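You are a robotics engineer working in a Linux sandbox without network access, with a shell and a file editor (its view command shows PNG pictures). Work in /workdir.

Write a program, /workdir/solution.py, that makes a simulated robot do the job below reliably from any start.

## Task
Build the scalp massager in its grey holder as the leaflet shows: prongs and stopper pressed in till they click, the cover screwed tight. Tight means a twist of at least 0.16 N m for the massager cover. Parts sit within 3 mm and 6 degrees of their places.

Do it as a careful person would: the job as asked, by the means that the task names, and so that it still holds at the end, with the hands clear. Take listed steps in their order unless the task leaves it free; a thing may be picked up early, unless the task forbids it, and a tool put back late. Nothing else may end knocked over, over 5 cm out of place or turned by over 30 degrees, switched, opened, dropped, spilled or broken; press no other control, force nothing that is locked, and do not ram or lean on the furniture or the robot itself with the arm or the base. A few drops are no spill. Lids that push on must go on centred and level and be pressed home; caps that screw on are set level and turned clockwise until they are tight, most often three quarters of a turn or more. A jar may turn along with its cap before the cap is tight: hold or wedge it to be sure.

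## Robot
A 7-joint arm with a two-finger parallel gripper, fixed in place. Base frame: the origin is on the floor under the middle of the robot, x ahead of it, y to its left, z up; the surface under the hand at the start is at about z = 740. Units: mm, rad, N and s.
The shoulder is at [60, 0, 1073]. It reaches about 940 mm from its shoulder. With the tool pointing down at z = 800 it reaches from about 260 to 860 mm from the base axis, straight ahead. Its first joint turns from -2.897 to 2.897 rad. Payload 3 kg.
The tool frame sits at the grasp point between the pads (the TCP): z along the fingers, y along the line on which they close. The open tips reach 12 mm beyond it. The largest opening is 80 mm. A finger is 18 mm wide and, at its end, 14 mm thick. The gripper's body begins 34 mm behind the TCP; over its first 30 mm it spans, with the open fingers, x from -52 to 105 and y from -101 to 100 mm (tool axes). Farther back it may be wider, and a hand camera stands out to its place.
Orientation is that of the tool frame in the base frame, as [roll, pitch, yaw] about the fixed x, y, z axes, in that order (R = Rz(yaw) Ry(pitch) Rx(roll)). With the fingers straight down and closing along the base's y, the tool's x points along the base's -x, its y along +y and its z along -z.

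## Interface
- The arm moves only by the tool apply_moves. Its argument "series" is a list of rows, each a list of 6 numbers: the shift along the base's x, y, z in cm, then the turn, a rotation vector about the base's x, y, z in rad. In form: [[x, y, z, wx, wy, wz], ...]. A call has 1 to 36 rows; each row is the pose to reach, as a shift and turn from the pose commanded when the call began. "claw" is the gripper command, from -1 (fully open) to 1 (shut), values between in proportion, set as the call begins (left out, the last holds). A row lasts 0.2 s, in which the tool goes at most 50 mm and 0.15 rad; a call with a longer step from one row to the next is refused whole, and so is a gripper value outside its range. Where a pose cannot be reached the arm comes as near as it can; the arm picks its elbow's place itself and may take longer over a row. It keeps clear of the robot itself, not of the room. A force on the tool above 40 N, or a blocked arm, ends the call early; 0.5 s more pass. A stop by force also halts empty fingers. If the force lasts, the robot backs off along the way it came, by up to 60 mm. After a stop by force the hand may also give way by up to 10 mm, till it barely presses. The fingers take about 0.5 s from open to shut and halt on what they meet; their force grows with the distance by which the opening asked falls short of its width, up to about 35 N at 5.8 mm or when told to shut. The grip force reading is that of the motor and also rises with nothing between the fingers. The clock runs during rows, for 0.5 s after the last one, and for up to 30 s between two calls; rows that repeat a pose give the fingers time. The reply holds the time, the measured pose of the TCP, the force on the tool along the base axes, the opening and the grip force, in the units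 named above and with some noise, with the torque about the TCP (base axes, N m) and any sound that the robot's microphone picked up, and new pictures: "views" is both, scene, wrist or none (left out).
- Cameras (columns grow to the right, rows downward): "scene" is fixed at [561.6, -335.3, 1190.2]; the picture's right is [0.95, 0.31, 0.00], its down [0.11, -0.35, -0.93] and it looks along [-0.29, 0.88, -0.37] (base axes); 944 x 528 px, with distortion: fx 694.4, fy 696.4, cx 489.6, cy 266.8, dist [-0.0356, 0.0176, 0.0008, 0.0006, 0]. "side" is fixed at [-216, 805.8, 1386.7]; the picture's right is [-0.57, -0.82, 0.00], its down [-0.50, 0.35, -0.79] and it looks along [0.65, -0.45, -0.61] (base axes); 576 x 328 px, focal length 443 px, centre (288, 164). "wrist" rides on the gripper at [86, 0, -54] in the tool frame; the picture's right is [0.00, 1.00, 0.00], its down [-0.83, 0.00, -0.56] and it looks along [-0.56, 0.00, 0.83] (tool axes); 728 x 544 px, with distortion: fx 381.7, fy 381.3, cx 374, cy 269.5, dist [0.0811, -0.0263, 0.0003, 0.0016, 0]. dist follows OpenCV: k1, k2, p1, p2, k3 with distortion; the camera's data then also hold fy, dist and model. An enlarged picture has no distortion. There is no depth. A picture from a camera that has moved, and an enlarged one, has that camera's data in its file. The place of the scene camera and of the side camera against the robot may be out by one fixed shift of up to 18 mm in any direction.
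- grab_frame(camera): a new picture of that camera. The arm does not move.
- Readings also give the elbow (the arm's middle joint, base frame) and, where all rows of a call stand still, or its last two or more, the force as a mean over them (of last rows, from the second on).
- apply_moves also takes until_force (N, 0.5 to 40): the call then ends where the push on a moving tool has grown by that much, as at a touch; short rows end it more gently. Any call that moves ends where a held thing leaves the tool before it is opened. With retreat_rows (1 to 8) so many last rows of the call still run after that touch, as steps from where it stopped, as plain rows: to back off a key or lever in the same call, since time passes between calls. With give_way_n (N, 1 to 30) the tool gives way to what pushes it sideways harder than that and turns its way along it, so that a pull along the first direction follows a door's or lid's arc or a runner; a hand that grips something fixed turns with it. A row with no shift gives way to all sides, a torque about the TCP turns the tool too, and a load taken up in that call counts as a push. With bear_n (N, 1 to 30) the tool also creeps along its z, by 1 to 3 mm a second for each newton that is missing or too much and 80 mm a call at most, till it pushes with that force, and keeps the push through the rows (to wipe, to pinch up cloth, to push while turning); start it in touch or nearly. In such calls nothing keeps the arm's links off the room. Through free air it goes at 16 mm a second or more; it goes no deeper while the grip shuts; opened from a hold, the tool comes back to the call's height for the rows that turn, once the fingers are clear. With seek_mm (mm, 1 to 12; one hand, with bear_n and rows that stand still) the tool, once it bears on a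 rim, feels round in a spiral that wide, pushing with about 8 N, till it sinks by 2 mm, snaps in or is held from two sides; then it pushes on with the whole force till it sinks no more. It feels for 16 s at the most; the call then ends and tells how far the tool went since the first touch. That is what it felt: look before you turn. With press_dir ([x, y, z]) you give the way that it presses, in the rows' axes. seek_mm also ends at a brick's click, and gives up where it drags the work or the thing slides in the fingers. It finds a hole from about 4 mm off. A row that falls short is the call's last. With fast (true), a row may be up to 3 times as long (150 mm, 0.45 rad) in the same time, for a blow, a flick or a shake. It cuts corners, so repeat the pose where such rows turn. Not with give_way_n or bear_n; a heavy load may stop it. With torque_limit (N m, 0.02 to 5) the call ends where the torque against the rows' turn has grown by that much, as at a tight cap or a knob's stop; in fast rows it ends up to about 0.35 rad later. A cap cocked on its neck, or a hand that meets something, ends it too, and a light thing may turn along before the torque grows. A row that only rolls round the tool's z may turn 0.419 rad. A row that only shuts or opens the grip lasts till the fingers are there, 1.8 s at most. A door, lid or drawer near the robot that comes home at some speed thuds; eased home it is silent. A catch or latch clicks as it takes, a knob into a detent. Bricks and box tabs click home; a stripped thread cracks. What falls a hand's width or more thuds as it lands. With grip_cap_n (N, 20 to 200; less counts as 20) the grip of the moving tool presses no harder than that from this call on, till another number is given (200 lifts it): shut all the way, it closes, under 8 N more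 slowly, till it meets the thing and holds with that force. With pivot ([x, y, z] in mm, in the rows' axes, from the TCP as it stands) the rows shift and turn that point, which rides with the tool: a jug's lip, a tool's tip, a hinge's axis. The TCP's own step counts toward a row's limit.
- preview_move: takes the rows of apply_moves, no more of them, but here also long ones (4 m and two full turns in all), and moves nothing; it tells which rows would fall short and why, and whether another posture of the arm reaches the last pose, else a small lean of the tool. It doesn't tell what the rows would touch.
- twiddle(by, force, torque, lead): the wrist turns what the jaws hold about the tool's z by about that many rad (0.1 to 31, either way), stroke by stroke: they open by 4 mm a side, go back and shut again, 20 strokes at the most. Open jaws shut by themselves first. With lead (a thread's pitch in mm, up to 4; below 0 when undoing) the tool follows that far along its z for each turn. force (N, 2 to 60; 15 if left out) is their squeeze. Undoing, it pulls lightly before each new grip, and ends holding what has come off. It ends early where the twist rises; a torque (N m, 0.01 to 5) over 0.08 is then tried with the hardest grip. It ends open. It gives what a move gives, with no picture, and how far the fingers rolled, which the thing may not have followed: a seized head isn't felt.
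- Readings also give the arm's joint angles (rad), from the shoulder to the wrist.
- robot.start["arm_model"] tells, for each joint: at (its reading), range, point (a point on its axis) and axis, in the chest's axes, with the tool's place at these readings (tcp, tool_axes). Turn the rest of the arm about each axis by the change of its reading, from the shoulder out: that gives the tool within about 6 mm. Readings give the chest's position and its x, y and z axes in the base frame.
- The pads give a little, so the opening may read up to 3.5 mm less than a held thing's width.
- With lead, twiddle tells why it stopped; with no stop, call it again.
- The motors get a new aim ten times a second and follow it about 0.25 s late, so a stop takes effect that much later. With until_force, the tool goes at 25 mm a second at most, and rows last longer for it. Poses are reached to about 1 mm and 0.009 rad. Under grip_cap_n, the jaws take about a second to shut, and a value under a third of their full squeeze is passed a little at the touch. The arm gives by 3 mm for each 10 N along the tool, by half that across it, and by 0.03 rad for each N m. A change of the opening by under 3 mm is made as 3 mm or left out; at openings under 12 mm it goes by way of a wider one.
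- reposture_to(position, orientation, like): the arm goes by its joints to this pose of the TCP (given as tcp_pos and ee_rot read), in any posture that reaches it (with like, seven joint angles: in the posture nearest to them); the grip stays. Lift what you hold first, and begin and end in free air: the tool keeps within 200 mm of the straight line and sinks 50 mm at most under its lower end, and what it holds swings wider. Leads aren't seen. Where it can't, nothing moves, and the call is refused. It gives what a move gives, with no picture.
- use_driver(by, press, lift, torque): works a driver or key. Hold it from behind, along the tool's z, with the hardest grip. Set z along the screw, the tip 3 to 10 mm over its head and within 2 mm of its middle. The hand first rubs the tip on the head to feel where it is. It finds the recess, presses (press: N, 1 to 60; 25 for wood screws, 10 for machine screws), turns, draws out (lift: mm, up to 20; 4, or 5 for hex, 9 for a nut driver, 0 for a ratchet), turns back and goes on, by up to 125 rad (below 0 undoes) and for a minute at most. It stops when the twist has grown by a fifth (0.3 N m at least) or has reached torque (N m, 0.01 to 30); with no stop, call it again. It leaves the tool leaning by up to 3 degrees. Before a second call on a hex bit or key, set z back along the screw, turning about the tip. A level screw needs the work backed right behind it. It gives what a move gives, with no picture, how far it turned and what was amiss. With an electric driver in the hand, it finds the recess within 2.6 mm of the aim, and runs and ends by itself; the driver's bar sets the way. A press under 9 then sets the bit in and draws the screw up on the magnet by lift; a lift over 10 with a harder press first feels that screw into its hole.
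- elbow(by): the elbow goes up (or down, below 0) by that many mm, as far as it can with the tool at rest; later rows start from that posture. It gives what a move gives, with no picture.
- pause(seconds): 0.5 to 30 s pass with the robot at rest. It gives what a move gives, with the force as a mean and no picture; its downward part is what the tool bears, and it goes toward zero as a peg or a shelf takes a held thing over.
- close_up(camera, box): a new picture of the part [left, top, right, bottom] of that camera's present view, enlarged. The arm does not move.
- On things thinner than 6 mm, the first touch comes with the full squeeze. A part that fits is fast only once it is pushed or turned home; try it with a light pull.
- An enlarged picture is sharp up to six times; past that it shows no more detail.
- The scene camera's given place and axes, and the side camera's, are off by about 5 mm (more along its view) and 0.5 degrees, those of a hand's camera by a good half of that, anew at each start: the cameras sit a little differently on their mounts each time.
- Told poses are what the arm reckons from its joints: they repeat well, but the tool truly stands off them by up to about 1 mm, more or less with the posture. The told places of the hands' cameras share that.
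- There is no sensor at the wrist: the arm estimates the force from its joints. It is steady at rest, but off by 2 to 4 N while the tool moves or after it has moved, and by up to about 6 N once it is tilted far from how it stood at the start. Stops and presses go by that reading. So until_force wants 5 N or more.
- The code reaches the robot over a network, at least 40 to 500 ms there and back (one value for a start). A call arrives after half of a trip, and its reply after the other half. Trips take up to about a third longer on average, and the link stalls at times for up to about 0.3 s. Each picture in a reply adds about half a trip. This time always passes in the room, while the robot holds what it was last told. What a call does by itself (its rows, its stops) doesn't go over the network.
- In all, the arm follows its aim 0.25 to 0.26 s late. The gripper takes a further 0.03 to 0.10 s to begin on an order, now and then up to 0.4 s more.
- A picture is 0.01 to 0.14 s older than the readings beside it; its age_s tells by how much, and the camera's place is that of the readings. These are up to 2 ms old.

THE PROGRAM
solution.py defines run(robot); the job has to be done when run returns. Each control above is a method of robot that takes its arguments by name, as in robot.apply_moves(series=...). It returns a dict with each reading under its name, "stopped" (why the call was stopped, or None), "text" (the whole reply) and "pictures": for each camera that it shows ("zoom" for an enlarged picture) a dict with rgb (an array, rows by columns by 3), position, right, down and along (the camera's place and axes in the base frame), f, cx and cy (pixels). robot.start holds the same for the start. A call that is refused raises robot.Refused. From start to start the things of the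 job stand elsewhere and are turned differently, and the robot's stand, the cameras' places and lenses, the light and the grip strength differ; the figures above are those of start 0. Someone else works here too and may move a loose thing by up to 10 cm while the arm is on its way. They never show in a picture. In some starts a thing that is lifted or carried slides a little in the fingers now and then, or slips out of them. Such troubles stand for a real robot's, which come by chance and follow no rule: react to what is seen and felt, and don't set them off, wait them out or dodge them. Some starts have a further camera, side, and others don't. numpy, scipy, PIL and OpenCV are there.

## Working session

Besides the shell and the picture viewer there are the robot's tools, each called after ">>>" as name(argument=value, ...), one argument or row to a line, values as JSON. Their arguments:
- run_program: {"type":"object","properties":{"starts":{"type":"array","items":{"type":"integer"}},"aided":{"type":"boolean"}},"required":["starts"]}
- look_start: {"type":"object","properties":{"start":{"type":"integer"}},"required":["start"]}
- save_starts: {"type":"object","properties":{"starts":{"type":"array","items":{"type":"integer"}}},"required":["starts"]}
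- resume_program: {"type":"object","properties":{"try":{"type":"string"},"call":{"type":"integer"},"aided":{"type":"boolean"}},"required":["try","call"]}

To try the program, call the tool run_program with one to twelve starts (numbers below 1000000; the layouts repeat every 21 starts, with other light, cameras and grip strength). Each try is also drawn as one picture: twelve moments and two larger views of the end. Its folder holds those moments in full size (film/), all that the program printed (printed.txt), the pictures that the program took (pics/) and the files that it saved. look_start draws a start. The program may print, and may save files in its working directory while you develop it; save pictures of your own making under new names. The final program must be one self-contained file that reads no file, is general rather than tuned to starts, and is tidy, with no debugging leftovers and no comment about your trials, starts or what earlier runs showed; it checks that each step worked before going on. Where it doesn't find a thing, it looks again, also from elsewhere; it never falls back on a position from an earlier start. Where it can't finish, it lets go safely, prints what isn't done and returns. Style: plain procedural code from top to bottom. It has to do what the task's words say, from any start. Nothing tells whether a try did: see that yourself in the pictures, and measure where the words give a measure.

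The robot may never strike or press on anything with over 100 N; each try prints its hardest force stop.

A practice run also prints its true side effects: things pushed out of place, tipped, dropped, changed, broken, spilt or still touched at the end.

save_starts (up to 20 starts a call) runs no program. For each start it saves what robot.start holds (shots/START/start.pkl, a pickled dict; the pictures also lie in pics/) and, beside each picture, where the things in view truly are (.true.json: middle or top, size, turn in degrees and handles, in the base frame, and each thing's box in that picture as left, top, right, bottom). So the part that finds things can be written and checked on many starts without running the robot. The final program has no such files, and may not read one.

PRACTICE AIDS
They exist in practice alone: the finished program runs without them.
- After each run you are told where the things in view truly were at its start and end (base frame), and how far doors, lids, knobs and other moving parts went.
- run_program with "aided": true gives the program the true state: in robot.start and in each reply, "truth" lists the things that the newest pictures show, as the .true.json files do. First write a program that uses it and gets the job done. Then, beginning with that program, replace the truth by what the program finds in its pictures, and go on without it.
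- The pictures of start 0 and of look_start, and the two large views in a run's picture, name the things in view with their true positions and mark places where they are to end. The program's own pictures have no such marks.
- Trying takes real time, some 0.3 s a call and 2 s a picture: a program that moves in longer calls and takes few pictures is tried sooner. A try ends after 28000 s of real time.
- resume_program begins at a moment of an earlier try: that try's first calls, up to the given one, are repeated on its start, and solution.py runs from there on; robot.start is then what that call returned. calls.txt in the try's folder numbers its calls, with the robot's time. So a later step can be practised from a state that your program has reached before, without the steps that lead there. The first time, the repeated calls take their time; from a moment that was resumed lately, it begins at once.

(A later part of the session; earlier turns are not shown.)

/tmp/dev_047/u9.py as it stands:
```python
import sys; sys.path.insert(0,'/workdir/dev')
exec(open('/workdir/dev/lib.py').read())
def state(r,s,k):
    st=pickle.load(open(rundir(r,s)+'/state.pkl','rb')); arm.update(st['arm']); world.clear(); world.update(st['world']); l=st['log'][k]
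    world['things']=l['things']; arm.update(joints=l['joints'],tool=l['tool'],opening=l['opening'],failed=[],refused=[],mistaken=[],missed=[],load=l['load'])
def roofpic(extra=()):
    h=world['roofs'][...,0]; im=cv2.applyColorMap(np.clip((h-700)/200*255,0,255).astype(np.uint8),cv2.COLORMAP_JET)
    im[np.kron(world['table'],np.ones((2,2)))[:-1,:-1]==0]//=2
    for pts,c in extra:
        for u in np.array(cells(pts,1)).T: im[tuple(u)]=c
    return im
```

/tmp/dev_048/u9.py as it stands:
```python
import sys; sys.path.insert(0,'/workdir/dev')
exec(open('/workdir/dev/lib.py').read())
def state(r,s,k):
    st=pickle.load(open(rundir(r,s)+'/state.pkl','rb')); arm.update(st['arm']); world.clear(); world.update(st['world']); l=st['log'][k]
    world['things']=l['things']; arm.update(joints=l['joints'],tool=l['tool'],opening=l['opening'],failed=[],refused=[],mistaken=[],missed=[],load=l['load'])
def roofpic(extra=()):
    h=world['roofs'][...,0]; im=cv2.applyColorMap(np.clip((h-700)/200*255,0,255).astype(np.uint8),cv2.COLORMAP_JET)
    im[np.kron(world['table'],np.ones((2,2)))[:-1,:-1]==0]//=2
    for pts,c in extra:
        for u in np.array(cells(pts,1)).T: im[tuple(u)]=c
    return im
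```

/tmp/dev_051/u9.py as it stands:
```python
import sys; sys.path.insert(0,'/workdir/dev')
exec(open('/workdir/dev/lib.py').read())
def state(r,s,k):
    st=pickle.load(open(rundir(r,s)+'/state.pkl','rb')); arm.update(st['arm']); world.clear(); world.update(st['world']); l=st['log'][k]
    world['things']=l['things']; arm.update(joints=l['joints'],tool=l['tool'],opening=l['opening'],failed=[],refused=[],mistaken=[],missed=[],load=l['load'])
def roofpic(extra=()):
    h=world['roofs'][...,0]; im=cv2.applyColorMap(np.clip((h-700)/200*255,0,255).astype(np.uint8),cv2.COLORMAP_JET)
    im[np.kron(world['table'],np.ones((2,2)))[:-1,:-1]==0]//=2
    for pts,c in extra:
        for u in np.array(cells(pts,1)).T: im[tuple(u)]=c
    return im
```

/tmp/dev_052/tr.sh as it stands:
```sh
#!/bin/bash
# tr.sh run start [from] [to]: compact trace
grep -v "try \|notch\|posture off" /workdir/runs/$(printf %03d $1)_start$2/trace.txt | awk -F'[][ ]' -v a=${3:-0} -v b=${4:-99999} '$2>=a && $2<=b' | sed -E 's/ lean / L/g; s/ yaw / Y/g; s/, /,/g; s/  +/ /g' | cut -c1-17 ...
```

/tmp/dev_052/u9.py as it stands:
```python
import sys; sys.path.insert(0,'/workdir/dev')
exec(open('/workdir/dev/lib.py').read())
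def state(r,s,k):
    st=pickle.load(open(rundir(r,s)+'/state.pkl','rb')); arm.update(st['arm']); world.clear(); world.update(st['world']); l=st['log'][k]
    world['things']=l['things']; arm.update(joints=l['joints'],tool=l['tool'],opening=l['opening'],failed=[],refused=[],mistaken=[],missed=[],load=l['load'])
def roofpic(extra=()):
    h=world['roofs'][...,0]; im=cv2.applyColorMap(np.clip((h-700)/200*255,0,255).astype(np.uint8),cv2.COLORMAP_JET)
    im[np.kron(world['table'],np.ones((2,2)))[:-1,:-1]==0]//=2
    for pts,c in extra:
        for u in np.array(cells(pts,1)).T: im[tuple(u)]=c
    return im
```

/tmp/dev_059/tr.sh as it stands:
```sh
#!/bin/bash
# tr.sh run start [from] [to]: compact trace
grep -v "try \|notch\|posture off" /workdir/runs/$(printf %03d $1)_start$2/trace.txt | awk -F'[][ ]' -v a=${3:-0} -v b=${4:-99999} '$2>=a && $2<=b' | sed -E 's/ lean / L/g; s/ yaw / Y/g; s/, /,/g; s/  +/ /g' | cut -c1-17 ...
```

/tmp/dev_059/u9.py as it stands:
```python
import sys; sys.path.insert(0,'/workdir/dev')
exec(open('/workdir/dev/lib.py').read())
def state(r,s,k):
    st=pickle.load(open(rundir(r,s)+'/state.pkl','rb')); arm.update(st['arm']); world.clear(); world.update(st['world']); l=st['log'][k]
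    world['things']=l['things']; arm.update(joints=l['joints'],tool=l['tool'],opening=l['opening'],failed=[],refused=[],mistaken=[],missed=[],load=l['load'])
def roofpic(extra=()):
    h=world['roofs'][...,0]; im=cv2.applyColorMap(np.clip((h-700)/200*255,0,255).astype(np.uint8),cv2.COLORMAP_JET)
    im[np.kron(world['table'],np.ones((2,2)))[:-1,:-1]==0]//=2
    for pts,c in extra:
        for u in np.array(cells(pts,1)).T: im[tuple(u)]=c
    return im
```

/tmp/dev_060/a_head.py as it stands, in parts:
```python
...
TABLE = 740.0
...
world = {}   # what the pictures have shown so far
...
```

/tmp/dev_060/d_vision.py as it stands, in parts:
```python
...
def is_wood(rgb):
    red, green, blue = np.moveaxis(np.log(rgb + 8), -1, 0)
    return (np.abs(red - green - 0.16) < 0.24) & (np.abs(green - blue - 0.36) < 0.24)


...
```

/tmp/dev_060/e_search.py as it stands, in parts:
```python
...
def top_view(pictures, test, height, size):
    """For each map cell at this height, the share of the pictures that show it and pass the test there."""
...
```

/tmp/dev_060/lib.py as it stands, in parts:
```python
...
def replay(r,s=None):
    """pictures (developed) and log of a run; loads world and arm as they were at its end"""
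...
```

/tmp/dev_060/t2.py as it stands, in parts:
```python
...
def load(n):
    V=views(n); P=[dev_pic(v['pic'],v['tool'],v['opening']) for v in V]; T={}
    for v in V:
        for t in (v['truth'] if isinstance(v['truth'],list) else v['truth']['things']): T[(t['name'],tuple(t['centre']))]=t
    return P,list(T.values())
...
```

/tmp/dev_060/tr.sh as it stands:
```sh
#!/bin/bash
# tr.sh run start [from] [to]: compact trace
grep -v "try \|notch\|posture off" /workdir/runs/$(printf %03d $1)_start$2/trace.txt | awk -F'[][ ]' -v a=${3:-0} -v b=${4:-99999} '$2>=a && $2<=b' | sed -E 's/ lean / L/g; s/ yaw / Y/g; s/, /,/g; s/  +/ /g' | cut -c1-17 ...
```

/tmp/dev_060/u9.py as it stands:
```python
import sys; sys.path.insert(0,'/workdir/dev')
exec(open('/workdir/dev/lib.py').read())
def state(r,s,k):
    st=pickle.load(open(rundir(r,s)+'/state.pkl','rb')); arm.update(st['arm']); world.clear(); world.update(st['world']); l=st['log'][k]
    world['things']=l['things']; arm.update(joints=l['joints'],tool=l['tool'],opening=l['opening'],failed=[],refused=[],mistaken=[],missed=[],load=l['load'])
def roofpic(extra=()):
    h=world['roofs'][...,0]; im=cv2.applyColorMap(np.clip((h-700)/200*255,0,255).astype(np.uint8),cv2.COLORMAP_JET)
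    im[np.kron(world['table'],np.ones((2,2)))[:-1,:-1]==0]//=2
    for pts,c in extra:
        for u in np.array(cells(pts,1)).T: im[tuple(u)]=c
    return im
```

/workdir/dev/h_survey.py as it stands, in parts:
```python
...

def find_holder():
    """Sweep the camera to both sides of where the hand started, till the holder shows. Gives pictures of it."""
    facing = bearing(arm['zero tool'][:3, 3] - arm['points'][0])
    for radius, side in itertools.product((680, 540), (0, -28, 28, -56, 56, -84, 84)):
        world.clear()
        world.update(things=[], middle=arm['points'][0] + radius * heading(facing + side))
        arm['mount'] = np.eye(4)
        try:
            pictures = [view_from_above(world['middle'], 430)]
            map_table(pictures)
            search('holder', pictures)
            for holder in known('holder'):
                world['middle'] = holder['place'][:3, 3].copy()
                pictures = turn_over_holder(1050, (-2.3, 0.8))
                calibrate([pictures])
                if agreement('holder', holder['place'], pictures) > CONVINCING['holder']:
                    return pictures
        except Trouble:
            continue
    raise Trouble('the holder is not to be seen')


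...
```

View /tmp/m.png

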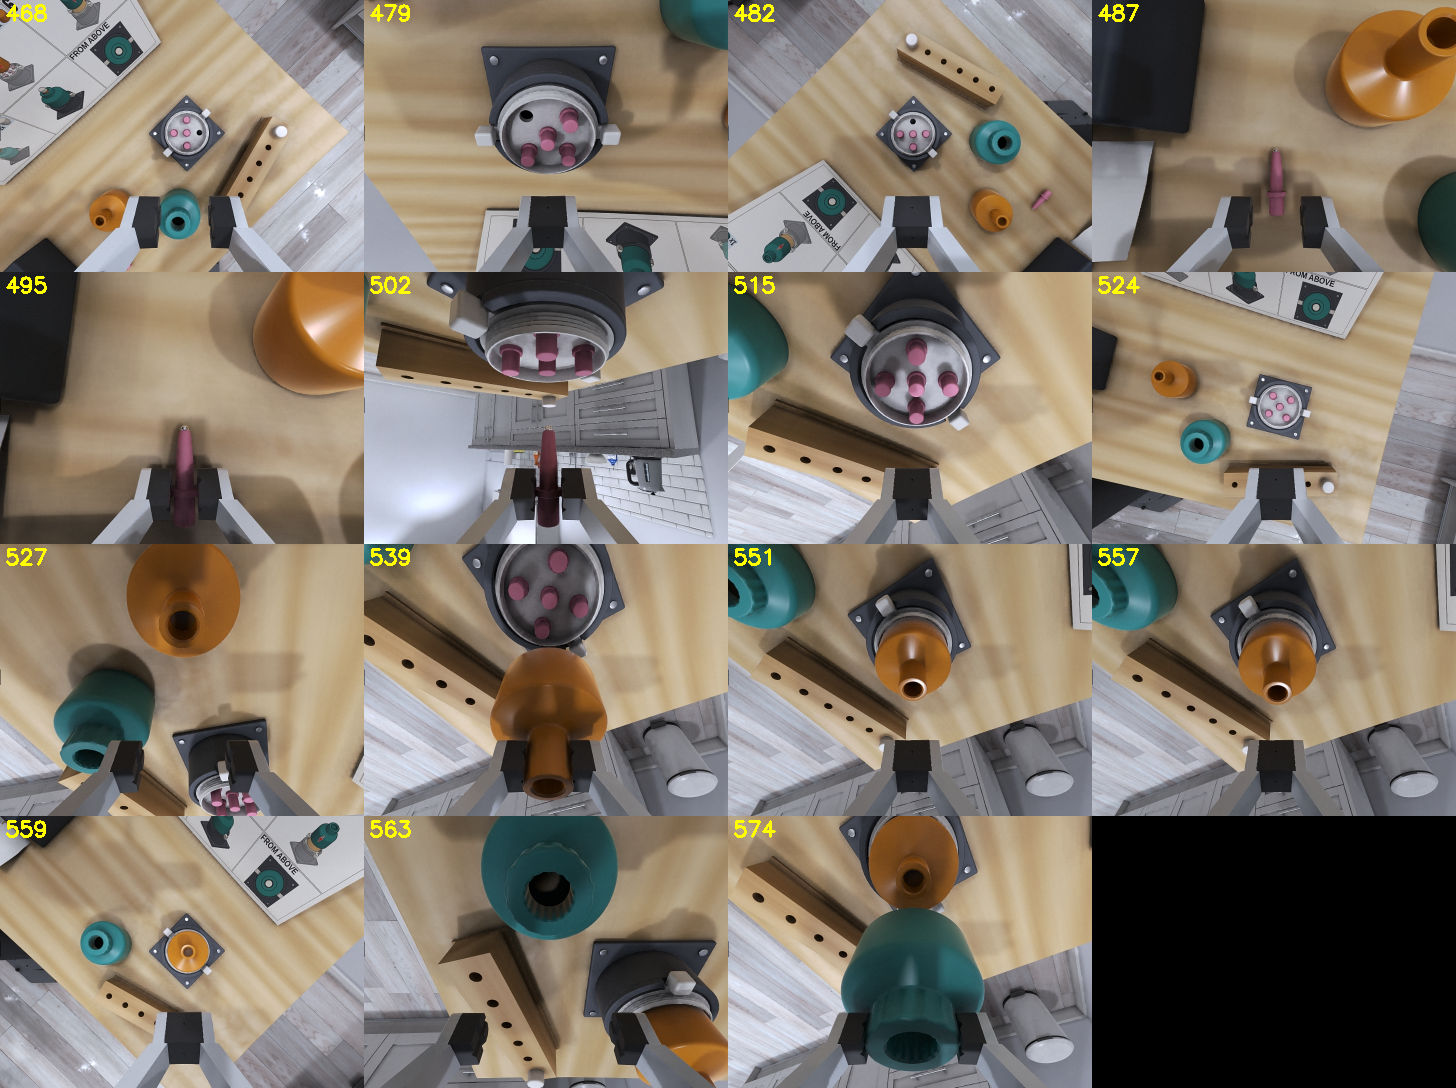

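View /tmp/r.png

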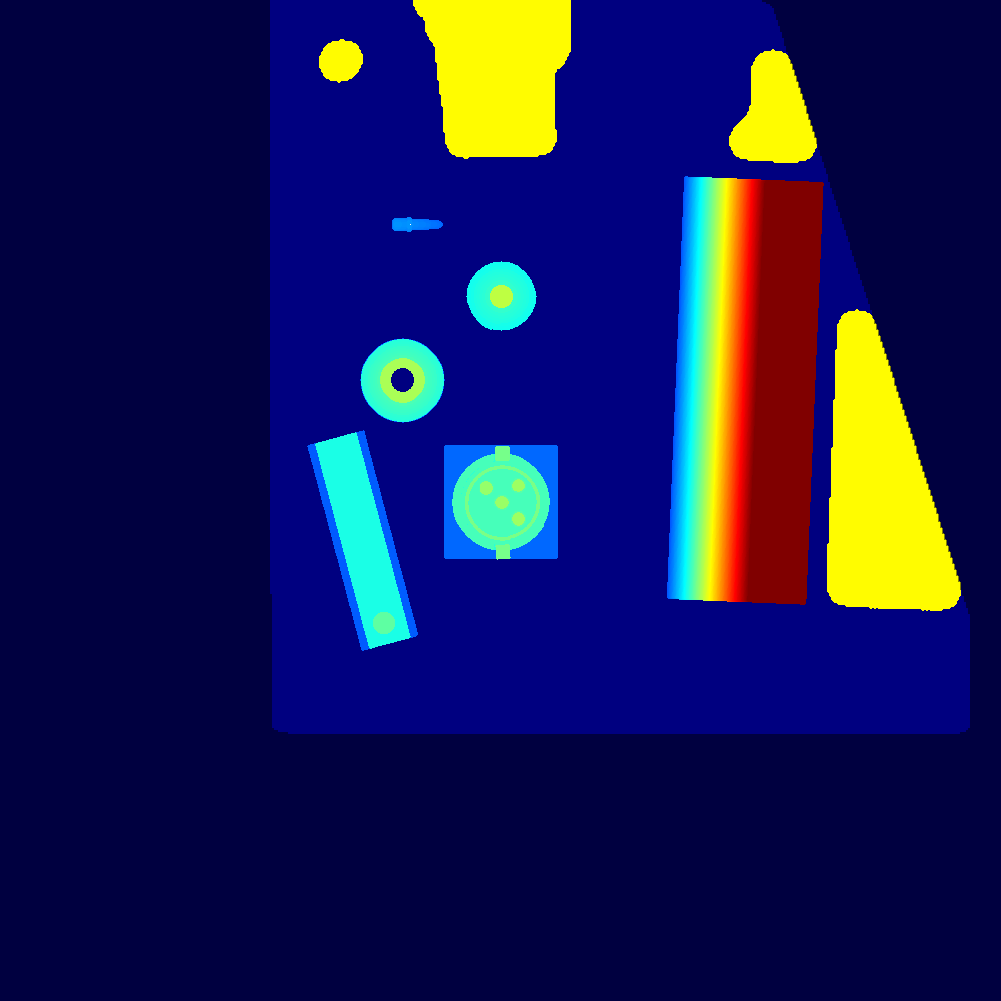

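```bash
cd /workdir; dev/tr.sh 60 222 | grep -v "reached\|  grip\|held \[" | head -100 | cut -c1-150; sed -n 1,75p dev/e_search.py
```

```text
[10 p2] mount [-1.34,-2.31,6.99,0.13,-0.23,-0.11] [0.0,0.0,0.0]
[28 p9] mount [-1.87,-1.92,7.37,0.21,-0.16,-0.07] [0.1,-0.1,-0.0,-0.1,0.1,0.1]
[30 p10] shove [616.5,579.1,747.0] L83.1 Y-161.1 False 1 23.1 [-31. 27. 0.] => [593.1,589.2,747.0] L83.1 Y151.1
[35 p11] hover prong [616.5,579.1,747.0] L83.1 Y-161.1 -> [616.3,579.2,747.0] L83.1 Y-161.1 0.93
[47 p12] move aside cover [738.8,529.1,739.9] L0.0 Y-0.9 30 5 65 4.7
[50 p13] hover cover [738.8,529.1,739.9] L0.0 Y-0.9 -> [738.4,529.1,740.0] L0.0 Y-0.1 0.9
[55 p13] grip 43.3
[62 p13] parked [458.1,410.0,740.0] L0.0 Y-90.0 left -0.0
[70 p16] fetch plate [360.6,376.1,740.3] L0.0 Y106.0 (0,0) 2 28
[74 p17] hover plate [360.6,376.1,740.3] L0.0 Y106.0 -> [360.8,376.5,740.0] L0.0 Y105.6 0.96
[74 p17] vanished tank [373. 511. 740.] 121 182 0.0
[74 p17] TROUBLE place_plate something near the plate has moved
[86 p22] fetch plate [360.8,376.5,740.0] L0.0 Y105.6 (0,0) 3 28
[90 p23] hover plate [360.8,376.5,740.0] L0.0 Y105.6 -> [361.2,376.0,739.8] L0.0 Y105.9 0.97
[97 p23] grip 11.3
[105 p25] in hand [524.3,510.0,830.0] L0.2 Y0.0 -> [523.9,510.1,829.8] L0.6 Y0.2 0.91
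[110 p25] lowered plate [0. 0. 0.] left 0.6
[115 p26] refit plate [579.5,510.4,784.7] L0.0 Y-0.2 -> [579.4,510.6,784.0] L0.0 Y0.2 0.9
[115 p26] refit head [579.4,510.6,788.6] L0.0 Y0.2 -> [579.4,510.6,788.6] L0.0 Y0.2 0.0
[115 p26] refit head [595.6,526.9,788.6] L0.0 Y0.2 -> [595.6,526.9,788.6] L0.0 Y0.2 0.0
[115 p26] refit head [563.0,526.8,788.6] L0.0 Y0.2 -> [563.0,526.8,788.6] L0.0 Y0.2 0.0
[115 p26] refit head [563.2,494.2,788.6] L0.0 Y0.2 -> [563.2,494.2,788.6] L0.0 Y0.2 0.0
[115 p26] refit head [595.8,494.3,788.6] L0.0 Y0.2 -> [595.8,494.3,788.6] L0.0 Y0.2 0.0
[117 p27] fetch prong [465.8,602.9,747.0] L83.1 Y-68.0 (1,32) 4 25
[121 p28] hover prong [465.8,602.9,747.0] L83.1 Y-68.0 -> [465.5,603.2,747.0] L83.1 Y-68.3 0.94
[126 p28] grip 12.9
[134 p30] in hand [553.0,525.3,870.4] L0.2 Y-29.6 -> [553.2,525.7,871.3] L0.1 Y-29.6 0.87
[134 p30] refit plate [579.4,510.6,784.0] L0.0 Y0.2 -> [580.9,510.2,784.9] L0.0 Y0.8 0.7
[138 p30] lowered prong [0. 0. 0.] left 0.3
[146 p31] refit plate [580.9,510.2,784.9] L0.0 Y0.8 -> [580.1,510.2,784.0] L0.0 Y0.2 0.79
[146 p31] refit head [580.1,510.2,788.6] L0.0 Y0.2 -> [580.5,510.0,788.7] L0.0 Y0.2 1.0
[146 p31] refit head [596.4,526.6,788.6] L0.0 Y0.2 -> [596.4,526.6,788.6] L0.0 Y0.2 0.0
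[146 p31] refit head [563.8,526.5,788.6] L0.0 Y0.2 -> [563.8,526.5,788.6] L0.0 Y0.2 0.0
[146 p31] refit head [563.9,493.9,788.6] L0.0 Y0.2 -> [563.9,493.9,788.6] L0.0 Y0.2 0.0
[146 p31] refit head [596.5,494.0,788.6] L0.0 Y0.2 -> [596.5,494.0,788.6] L0.0 Y0.2 0.0
[148 p31] SOUND ['heard: snap']
[148 p31] pressed 22 left -0.5
[153 p32] fetch prong [781.0,428.6,747.0] L83.1 Y-124.9 (-1,24) 3 25
[157 p33] hover prong [781.0,428.6,747.0] L83.1 Y-124.9 -> [781.2,429.5,747.0] L83.1 Y-124.6 1.0
[164 p33] grip 12.9
[171 p35] in hand [579.8,463.9,870.1] L0.2 Y75.3 -> [579.7,465.8,870.1] L1.7 Y75.4 1.0
[171 p35] refit plate [580.1,510.2,784.0] L0.0 Y0.2 -> [580.3,511.7,784.0] L0.0 Y0.3 0.98
[177 p35] lowered prong [0. 0. 0.] left 0.0
[183 p36] refit plate [580.3,511.7,784.0] L0.0 Y0.3 -> [580.7,511.4,784.0] L0.0 Y0.4 0.8
[183 p36] refit head [596.9,527.8,788.6] L0.0 Y0.4 -> [597.2,527.8,789.4] L0.0 Y0.4 1.0
[183 p36] refit head [564.3,527.6,788.6] L0.0 Y0.4 -> [564.3,527.6,788.6] L0.0 Y0.4 0.0
[183 p36] refit head [564.5,495.0,788.6] L0.0 Y0.4 -> [564.5,495.0,788.6] L0.0 Y0.4 0.0
[183 p36] refit head [597.1,495.2,788.6] L0.0 Y0.4 -> [597.1,495.2,788.6] L0.0 Y0.4 0.0
[187 p36] SOUND ['heard: snap']
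[187 p36] pressed 22 left -1.0
[192 p37] move aside prong [323.9,629.1,747.0] L83.1 Y-12.9 lengthwise 5 62 5.0
[195 p38] hover prong [323.9,629.1,747.0] L83.1 Y-12.9 -> [324.3,629.0,747.0] L83.1 Y-13.3 1.0
[201 p38] grip 48.0
[206 p39] parked [396.1,572.0,746.9] L83.0 Y0.0 left -0.2
[210 p40] fetch prong [395.1,572.2,746.9] L83.0 Y0.0 (1,38) 5 25
[214 p41] hover prong [395.1,572.2,746.9] L83.0 Y0.0 -> [394.0,571.9,747.0] L83.1 Y0.3 0.92
[221 p41] grip 12.9
[228 p43] in hand [585.9,506.0,869.9] L0.3 Y135.2 -> [586.2,506.3,870.3] L0.5 Y135.2 0.88
[228 p43] refit plate [580.7,511.4,784.0] L0.0 Y0.4 -> [579.6,511.5,784.5] L0.0 Y0.8 0.66
[234 p43] lowered prong [0. 0. 0.] left 0.4
[239 p44] refit plate [579.6,511.5,784.5] L0.0 Y0.8 -> [580.0,511.1,783.9] L0.0 Y0.4 0.86
[239 p44] refit head [563.6,527.3,788.6] L0.0 Y0.4 -> [563.4,527.6,788.7] L0.0 Y0.4 1.0
[239 p44] refit head [563.8,494.7,788.6] L0.0 Y0.4 -> [563.8,494.7,788.6] L0.0 Y0.4 0.0
[239 p44] refit head [596.4,494.9,788.6] L0.0 Y0.4 -> [596.4,494.9,788.6] L0.0 Y0.4 0.0
[243 p44] SOUND ['heard: snap']
[243 p44] pressed 22 left -0.3
[247 p45] move aside prong [555.9,639.7,747.0] L83.1 Y147.3 (-1,-28) 2 29 11.7
[251 p46] hover prong [555.9,639.7,747.0] L83.1 Y147.3 -> [555.5,639.9,747.0] L83.1 Y147.3 1.0
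[258 p46] grip 12.5
[266 p47] parked [418.1,560.0,746.9] L83.0 Y0.0 left 0.3
[270 p48] fetch prong [418.6,560.2,746.9] L83.0 Y0.0 (1,38) 3 25
[275 p49] hover prong [418.6,560.2,746.9] L83.0 Y0.0 -> [417.2,562.2,747.0] L83.1 Y1.4 0.91
[282 p49] grip 12.9
[291 p51] in hand [534.1,494.7,870.3] L0.2 Y0.6 -> [534.1,494.5,869.0] L0.2 Y0.6 0.86
[291 p51] refit plate [580.0,511.1,784.0] L0.0 Y0.4 -> [581.6,510.7,784.5] L0.0 Y0.4 0.54
[297 p51] lowered prong [0. 0. 0.] left -0.1
[305 p52] refit plate [581.6,510.7,784.5] L0.0 Y0.4 -> [583.6,512.1,782.0] L0.0 Y0.7 0.74
[305 p52] askew [583.0,511.7,782.8] L1.7 Y1.1 0.72
[305 p52] TROUBLE place_prong the plate does not sit in its place
[355 p73] TROUBLE place_plate not to be seen: prong
[403 p94] TROUBLE place_plate not to be seen: prong
[450 p115] TROUBLE place_plate not to be seen: prong
[498 p136] TROUBLE place_plate not to be seen: prong
[545 p157] TROUBLE place_plate not to be seen: prong
[592 p178] TROUBLE place_plate not to be seen: prong

# ---------------------------------------------------------------- finding things on the table

SPAN = 500   # the maps reach this far to each side of world['middle']

# A way of resting: the pose over the ground, the height that is best told from above, and the turns worth trying.
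PLATE_FLAT = (np.eye(4), 9, range(0, 180, 10))
PRONG_LYING = (flat(8, 0, 6.9) @ turn('y', 83), 7, range(0, 180, 12))
TANK_UPRIGHT = (np.eye(4), 38, [0])
TANK_LYING = (flat(-30, 0, 33.55) @ turn('y', 90), 34, range(0, 360, 15))
COVER_UPRIGHT = (np.eye(4), 42, [0])
COVER_LYING = (flat(-30, 0, 40.7) @ turn('y', 90), 41, range(0, 360, 15))
STOPPER_UPRIGHT = (flat(0, 0, 8), 22, [0])
STOPPER_LYING = (flat(-4, 0, 10.45) @ turn('y', 90), 11, range(0, 360, 20))
STOPPER_OVERTURNED = (flat(0, 0, 13.9) @ turn('y', 180), 14, [0])

# How each thing may rest, on what (None for the table) and how high that ground is; the usual way comes first.
RESTING = {
    'holder': [((np.eye(4), 6, range(0, 90, 10)), None, 0)],
    'leaflet': [((turn('x', -27), 0, range(0, 360, 6)), None, 0)],
    'block': [((np.eye(4), 40, range(0, 180, 4)), None, 0)],
    'plate': [(PLATE_FLAT, None, 0), (PLATE_FLAT, 'holder', SEAT + 3)],
    'prong': [(PRONG_LYING, None, 0), (PRONG_LYING, 'block', 40), (PRONG_LYING, 'holder', SEAT + FLOOR)],
    'tank': [(TANK_UPRIGHT, None, 0), (TANK_LYING, None, 0), (TANK_UPRIGHT, 'holder', SEAT + 10)],
    'cover': [(COVER_UPRIGHT, None, 0), (COVER_LYING, None, 0), (COVER_UPRIGHT, 'holder', SEAT + 15)],
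    'stopper': [(STOPPER_UPRIGHT, 'block', 32)] + [
        (way, *ground) for way in (STOPPER_UPRIGHT, STOPPER_LYING, STOPPER_OVERTURNED)
        for ground in ((None, 0), ('block', 40))],
}
CONVINCING = {'holder': 0.7, 'leaflet': 0.35, 'block': 0.45, 'stopper': 0.55, 'plate': 0.55, 'tank': 0.4, 'cover': 0.4,
              'prong': 0.6}


def cells(points, size):
    """Row and column of the map cell under each point."""
    index = np.clip(np.rint((points[..., :2] - world['middle'][:2] + SPAN) / size), 0, 2 * SPAN // size)
    return index[..., 0].astype(int), index[..., 1].astype(int)


def cell_points(size, height=TABLE):
    steps = np.arange(-SPAN, SPAN + 1, size)
    return np.stack(np.meshgrid(steps, steps, [0], indexing='ij'), -1)[:, :, 0] + [*world['middle'][:2], height]


def from_shoulder():
    """How far each cell of the table's map is from the arm's first axis."""
    return np.linalg.norm((cell_points(2) - arm['points'][0])[..., :2], axis=2)


def top_view(pictures, test, height, size):
    """For each map cell at this height, the share of the pictures that show it and pass the test there."""
    grid, layers = cell_points(size, height), []
    for picture in pictures:
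        image = np.where(picture['rgb'].any(-1), test(picture), np.nan).astype(np.float32)
        for solid in fingers(picture['opening']):
            spots = pixels(picture, apply(picture['tool'], corners(solid).reshape(-1, 3)))
            cv2.fillConvexPoly(image, cv2.convexHull(spots.astype(np.int32)), np.nan)
        layers.append(sample(image, pixels(picture, grid)))
    return np.nansum(layers, 0) / np.maximum(np.isfinite(layers).sum(0), 1)


def round_kernel(radius):
    return cv2.getStructuringElement(cv2.MORPH_ELLIPSE, (2 * int(radius) + 1,) * 2)


def stamp(look, place, size):
    """A filter that answers with 1 where a thing, turned as given, is seen from above."""
    spots = np.rint(apply(place, skin(look))[:, :2] / size).astype(int)
    half = np.abs(spots).max() + 3
    shape = np.zeros((2 * half + 1,) * 2, np.float32)
    shape[tuple((spots + half).T)] = 1
    band = cv2.dilate(shape, round_kernel(2)) - shape
    if look == 'leaflet':   # it hides what is behind it
        band *= size * np.tensordot(place[:2, 1], np.indices(shape.shape) - half, 1) < 40
    return shape / shape.sum() - band / band.sum()
```

```bash
cd /workdir
sed -n 75,214p dev/e_search.py; grep -n "HAND_BODY" -A8 dev/c_shapes.py | head -40; cat /tmp/t16.py
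```

```text
    return shape / shape.sum() - band / band.sum()


def ground_under(points):
    """The height of the table, or of what stands on it, closely under each point."""
    columns = points[:, None] - np.arange(0, 16, 0.25)[:, None] * UP
    filled = np.zeros(columns.shape[:2], bool)
    for thing in known('holder', 'block', 'plate'):
        filled |= inside(SHAPES[thing['kind']], apply(inv(thing['place']), columns))
    return np.where(filled & ~filled[:, :1], columns[..., 2] + 0.1, TABLE).max(1)


def lie_down(place):
    """The pose in which a prong comes to rest here."""
    way = heading(bearing(place[:3, 2]))
    z, _, radius = SHAPES['prong'][0]['profile'].T
    ground = ground_under(np.array([*place[:2, 3], max(place[2, 3], TABLE + 7)]) + z[:, None] * way)
    slopes = np.linspace(-0.2, 0.4, 61)
    heights = (ground + radius - slopes[:, None] * (z + 5)).max(1)
    slope = slopes[heights.argmin()]
    return flat(*place[:2, 3], heights.min() + 5 * slope, bearing(way)) @ turn('y', 90 - np.degrees(np.arcsin(slope)))


def fit_resting(kind, guess, pictures, others, reach):
    """Fit a thing that rests as guessed; one that has been in the hand may also have come down askew."""
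    if kind == 'prong':
        rough, _ = fit(kind, lie_down(guess), pictures, (reach, reach, 3, 4, 4, 15), others, reach)
        place, quality = fit(kind, lie_down(rough), pictures, (2, 2, 0.5, 2, 2, 5), others, 2)
        place = lie_down(place)
    else:
        spread = (reach, reach, 7 if kind == 'holder' else 0.7, 0, 0, 10)
        place, quality = fit(kind, guess, pictures, spread, others, reach)
    if quality < 0.8 and kind in arm['handled']:
        askew = fit(kind, guess, pictures, (reach, reach, 5, 8, 8, 10), others, reach + 2)
        if askew[1] > max(quality + 0.15, 0.65):
            return askew
    return place, quality


def fit_variants(kind, guess, pictures, others, reach):
    """The best fit, given that a rough look leaves open which way a prong points and where the leaflet ends."""
    guesses = [guess]
    if kind == 'prong':
        middle = apply(guess, (0, 0, -8))
        guesses.append(flat(*middle, 180) @ pose(-middle) @ guess)
    if kind == 'leaflet':
        in_line, _ = fit_resting(kind, guess, pictures, others, reach)
        guesses = [in_line @ pose((x, 0, 0)) for x in range(-160, 161, 40)]
    return max((fit_resting(kind, each, pictures, others, reach) for each in guesses), key=second)


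def known(*kinds, but=None):
    return [thing for thing in world['things'] if thing is not but and (not kinds or thing['kind'] in kinds)]


def loose(*kinds):
    return [thing for thing in known(*kinds) if not thing['set']]


def forget(thing):
    world['things'] = known(but=thing)


def near(things, kind, place):
    """How many of these things are of this kind and at this place."""
    middle = middle_of({'kind': kind, 'place': place})
    return sum(thing['kind'] == kind and np.linalg.norm(middle_of(thing) - middle) < 6 for thing in things)


def sightings(kind, resting, pictures, count):
    """Up to count things of this kind, resting like this, that the pictures show and that aren't known yet."""
    (rest, height, yaws), support, ground = resting
    look = LOOKS.get(kind, [kind])[0]
    size = {'leaflet': 8, 'holder': 4}.get(kind, 2)
    share = top_view(pictures, lambda picture: colour(picture, look) > 0, TABLE + ground + height, size)
    if kind == 'prong':
        share -= cv2.morphologyEx(share, cv2.MORPH_OPEN, round_kernel(9))
    share *= world['area'][::size // 2, ::size // 2]
    for thing in known(kind):
        share = erase(share, thing, size)
    allowed = np.ones_like(share)
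    if support == 'holder':
        allowed *= np.linalg.norm((cell_points(size) - world['middle'])[..., :2], axis=2) < 50
    if support == 'block':
        allowed -= erase(allowed, known('block')[0], size) if known('block') else 1
    if kind == 'leaflet':   # it faces the holder
        allowed = np.array([(cell_points(size) - world['middle']) @ heading(yaw + 90) > 0 for yaw in yaws])
    stamps, found = [stamp(look, turn('z', yaw) @ rest, size) for yaw in yaws], []
    for _ in range(count + 4):
        scores = allowed * [cv2.filter2D(share, -1, each, borderType=cv2.BORDER_CONSTANT) for each in stamps]
        if sum(thing['quality'] > CONVINCING[kind] + 0.2 for thing in found) == count or scores.max() < 0.08:
            break
        k, *cell = np.unravel_index(scores.argmax(), scores.shape)
        guess = flat(*cell_points(size)[tuple(cell)][:2], TABLE + ground, yaws[k]) @ rest
        place, quality = fit_variants(kind, guess, pictures, known() + found, 3 * size)
        dbg('     try', kind, show(place), round(scores.max(), 2), round(quality, 2)) if DEBUG or quality < CONVINCING[kind] or kind in arm['handled'] else 0  # DEV
        quality -= max(0, 0.25 - scores.max()) + 0.1 * min(2, near(arm['mistaken'], kind, place))
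        quality -= 0.1 * (resting is not RESTING[kind][0])
        convincing = quality > CONVINCING[kind] and not near(known() + found, kind, place)
        if convincing:
            found.append({'kind': kind, 'place': place, 'set': kind in ('holder', 'leaflet'), 'quality': quality})
        share = erase(share, {'kind': look, 'place': place if convincing else guess}, size)
    return found


def search(kind, pictures, count=1):
    """Add up to count things of this kind that the pictures show to the known ones."""
    ways = RESTING[kind] if 'clutter' in world else RESTING[kind][:1]
    found = [thing for resting in ways for thing in sightings(kind, resting, pictures, count)]
    found.sort(key=lambda thing: -thing['quality'])
    distinct = [thing for k, thing in enumerate(found) if not near(found[:k], kind, thing['place'])]
    world['things'] += distinct[:count]


def middle_of(thing):
    return apply(thing['place'], skin(thing['kind']).mean(0))


def second(pair):
    return pair[1]


def erase(image, thing, size, margin=3):
    covered = np.zeros(image.shape, np.uint8)
    covered[cells(apply(thing['place'], skin(thing['kind'])), size)] = 1
    return image * (cv2.dilate(covered, round_kernel(margin / size)) == 0)


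def map_table(pictures):
    """Where bare wood shows, and the table's extent."""
    wood = top_view(pictures, lambda picture: is_wood(picture['rgb']), TABLE, 2) > 0.15
    wood = cv2.morphologyEx(wood.astype(np.uint8), cv2.MORPH_OPEN, round_kernel(4))
    if not wood.any():
        raise Trouble('the table is not to be seen')
    _, labels, stats, _ = cv2.connectedComponentsWithStats(wood)
    top = labels == 1 + stats[1:, cv2.CC_STAT_AREA].argmax()
    world['wood'] = wood
    world['table'] = cv2.fillConvexPoly(np.zeros_like(wood), cv2.convexHull(cv2.findNonZero(top.astype(np.uint8))), 1)
    world['area'] = world['table']

48:HAND_BODY = [box((-17, 17), (-100, 100), (-60, -34)), box((-25, 25), (-100, 100), (-100, -60)),
49-             box((-52, -17), (-16, 16), (-80, -45)), box((17, 76), (-10, 10), (-90, -62)),
50-             box((76, 98), (-13, 13), (-81, -49)), box((98, 108), (-13, 13), (-75, -57)),
51-             box((-42, 42), (-95, 95), (-160, -100))]
52-
53-
54-def fingers(opening):
55-    return [box((-9.5, 9.5), (side * opening / 2, side * (opening / 2 + thickness)), z)
56-            for side in (-1, 1)
__name__='x'
exec(open('/tmp/t14.py').read().replace("print(show(p['place'])","print(p['place'][:2,3].round(),round(bearing(p['place'][:3,2]))").replace("s['grade'],round(price(s),1)","int(s['grade']),float(round(price(s),1))").replace("g['grade'],round(price(g),1)","int(g['grade']),float(round(price(g),1)),round(180-lean(g['route'][-1]))"))
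for n,o in eval(sys.argv[1]):
    print('n',n,o)
    for a in ((615.4,578.1,-161.2),(617,577.8,-161.5),(610,592,147),(595,601,134),(604,586,165),(590,572.6,-168.8)):
        p=setup(*a,n,o); tell(p)
```

```bash
cd /workdir; cat dev/lib.py; cat /tmp/t14.py; python3 - <<'P'
import json,glob
for s in (12,0,3):
    d=json.load(open(glob.glob(f'/workdir/shots/{s}/pics/*scene.true.json')[0]))
    d=d if isinstance(d,list) else d.get('things',d)
    print(s,[ (t.get('name')) for t in d])
P
```

```text
import glob,pickle,sys,time,warnings
sys.path.insert(0,'/workdir/dev')
from mont import mont
for f in sorted(glob.glob('/workdir/dev/[a-w]_*.py')): exec(compile(open(f).read(),f,'exec'))
arm['mount']=np.eye(4); DEBUG=False; arm['refused']=[]; arm['failed']=[]; arm['mistaken']=[]; arm['missed']=[]; arm['handled']=set(); dbg=print
def show(p): return f'{np.round(p[:3,3],1).tolist()} lean {lean(p):.1f} yaw {bearing(p[:3,0]):.1f}'
def views(n): return [v for v in pickle.load(open(sorted(glob.glob(f'/workdir/runs/*_start{n}/survey.pkl'))[-1],'rb'))['views'] if v]
def dev_pic(pic,tool,opening):
    arm['tool'],arm['opening']=tool,opening
    pic=dict(pic); pic.setdefault('fy',pic['f']); pic.setdefault('dist',[0.]*5)
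    return develop(pic)
def logpics(r):
    return [dev_pic(l['pic'],pose(l['p'],l['R']),l['opening']) for l in pickle.load(open(glob.glob(f'/workdir/runs/{r:03d}_*')[0]+'/log.pkl','rb'))]
def overlay(picture,items,scale=1,others=(),crop=None,size=None):
    im=np.clip(picture['rgb'][...,::-1],0,255).astype(np.uint8); o=np.zeros(2)
    if crop is not None:
        k,p=items[0]; u=pixels(picture,apply(p,skin(k)[::7])); lo,hi=u.min(0),u.max(0); c=(lo+hi)/2; h=(hi-lo).max()/2*crop
        scale=(size or 480)/(2*h); o=c-h
    s=(size or 480,)*2 if crop is not None else (int(im.shape[1]*scale),int(im.shape[0]*scale))
    im=cv2.warpAffine(im,np.array([[scale,0,-o[0]*scale],[0,scale,-o[1]*scale]]),s,flags=cv2.INTER_CUBIC)
    for k,p in items:
        P,out,off,sz=edges(k,p,picture,[t for t in others if t['place'] is not p],1.5)
        for u,d,z in zip((pixels(picture,P)-o)*scale,off,sz):
            cv2.circle(im,(int(u[0]*16),int(u[1]*16)),16,(0,0,255) if np.isnan(d) else (0,200,0) if abs(d)<.5+z else (255,0,0),-1,cv2.LINE_AA,4)
    return im
import json,os
from PIL import Image
def rundir(r,s=None): return sorted(glob.glob(f'/workdir/runs/{r:03d}_start{"*" if s is None else s}'))[0]
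def replay(r,s=None):
    """pictures (developed) and log of a run; loads world and arm as they were at its end"""
    d=rundir(r,s); st=pickle.load(open(d+'/state.pkl','rb')); arm.update(st['arm']); world.clear(); world.update(st['world'])
    files=sorted(glob.glob(d+'/pics/*_wrist.png'),key=lambda f:int(os.path.basename(f).split('_')[0]))
    files=files[len(files)-len(st['log']):]; P=[]
    for f,l in zip(files,st['log']):
        j=json.load(open(f[:-4]+'.json')); j['rgb']=np.array(Image.open(f).convert('RGB')); p=dev_pic(j,l['tool'],l['opening']); p['file']=f; p['log']=l; P.append(p)
    return P
exec(open('/workdir/dev/u9.py').read())
def setup(x,y,yaw,n=4,others=False):
    state(52,138,13)
    keep=[t for t in known('prong') if others and t['place'][0,3]<580]
    world['things']=[t for t in known() if t['kind']!='prong' and (n<0 or t['kind']!='plate')]+keep
    if n>=0:
        world['things'].append({'kind':'plate','place':atop('holder',SEAT),'set':True})
        for hole in HOLES[:n]: world['things'].append({'kind':'prong','place':in_hole(hole),'set':True})
    p={'kind':'prong','place':flat(x,y,747,yaw)@turn('y',83.1),'set':False}; world['things'].append(p); return p
def tell(p):
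    t=time.time(); g=plan_grasp(p); s=plan_shove(p)
    print(show(p['place']),'| grasp',g and (g['family'],g['grade'],round(price(g),1)),'| shove',s and (s['by tip'],s['grade'],round(price(s),1),(s['route'][-1]-s['route'][-2])[:2,3].round(),show(s['outcome'])),round(time.time()-t))
    return g,s
if __name__=='__main__':
    for n,o in ((-1,True),(-1,False),(4,False)):
        print('n',n,o)
        for a in ((610,592,147),(609,591,149),(591,577,166)): tell(setup(*a,n,o))
12 ['prong plate', 'oil tank', 'roller prong', 'roller prong', 'roller prong', 'roller prong', 'roller prong', 'massager cover', 'filler stopper', 'address label', 'label feeder', 'pink mailer right inner wall', 'balm tin', 'pink mailer right wall top', 'pink mailer right back ear', 'pink mailer right outer wall']
0 ['prong plate', 'oil tank', 'roller prong', 'roller prong', 'roller prong', 'roller prong', 'roller prong', 'massager cover', 'filler stopper', 'prong block']
3 ['prong plate', 'oil tank', 'roller prong', 'roller prong', 'roller prong', 'roller prong', 'roller prong', 'massager cover', 'filler stopper', 'prong block']
```

```bash
cd /workdir; cat > /tmp/t21.py <<'P'
exec(open('/workdir/dev/u9.py').read())
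ims=[]
for r,s in eval(sys.argv[1]):
    P=replay(r,s); k=[i for i,p in enumerate(P) if 'survey' in p['log']['by'] or 'find_holder' in p['log']['by'] or '<listcomp>' in p['log']['by']]
    print([ (i,P[i]['log']['by'][-2]) for i in range(10)])
    pics=P[1:7]
    world['things']=P[9]['log']['things']
    foot=(world['clutter'][::2,::2]>0).astype(np.uint8)
    row=[]
    for h in (0,40,70):
        wood=top_view(pics,lambda p:is_wood(p['rgb']),TABLE+h,2)
        im=np.dstack([wood*255]*3).astype(np.uint8); im[...,2]=np.maximum(im[...,2],foot*160); im[...,0]=np.maximum(im[...,0],(1-world['table'])*120)
        row.append(im)
    ims.append(np.hstack(row))
cv2.imwrite('/tmp/m.png',np.vstack(ims))
P
python3 /tmp/t21.py "[(60,201),(60,113)]"; python3 - <<'P'
import json,glob
for s in range(20):
    for c in ('scene','side','wrist'):
        g=glob.glob(f'/workdir/shots/{s}/pics/*{c}.true.json')
        if not g: continue
        d=json.load(open(g[0])); d=d if isinstance(d,list) else d.get('things',d)
        l=[(t['name'],t.get('middle') or t.get('top'),t.get('size')) for t in d if 'label' in t['name']]
        if l: print(s,l); break
P
```

```text
[(0, 'find_holder'), (1, 'find_holder'), (2, 'find_holder'), (3, 'survey'), (4, 'survey'), (5, 'survey'), (6, 'survey'), (7, 'survey'), (8, 'survey'), (9, 'survey')]
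[(0, 'find_holder'), (1, 'find_holder'), (2, 'find_holder'), (3, 'survey'), (4, 'survey'), (5, 'survey'), (6, 'survey'), (7, 'survey'), (8, 'survey'), (9, 'survey')]
7 [('address label', None, [76.0, 80.0, 0.0]), ('label feeder', None, [120.0, 118.0, 75.0])]
8 [('address label', None, [76.0, 80.0, 0.0]), ('label feeder', None, [120.0, 118.0, 75.0])]
10 [('address label', None, [76.0, 80.0, 0.0])]
12 [('address label', None, [76.0, 80.0, 0.0]), ('label feeder', None, [120.0, 118.0, 75.0])]
16 [('address label', None, [76.0, 80.0, 0.0]), ('label feeder', None, [120.0, 118.0, 75.0])]
17 [('address label', None, [76.0, 80.0, 0.0]), ('label feeder', None, [120.0, 118.0, 75.0])]
18 [('address label', None, [76.0, 80.0, 0.0]), ('label feeder', None, [120.0, 118.0, 75.0])]
```

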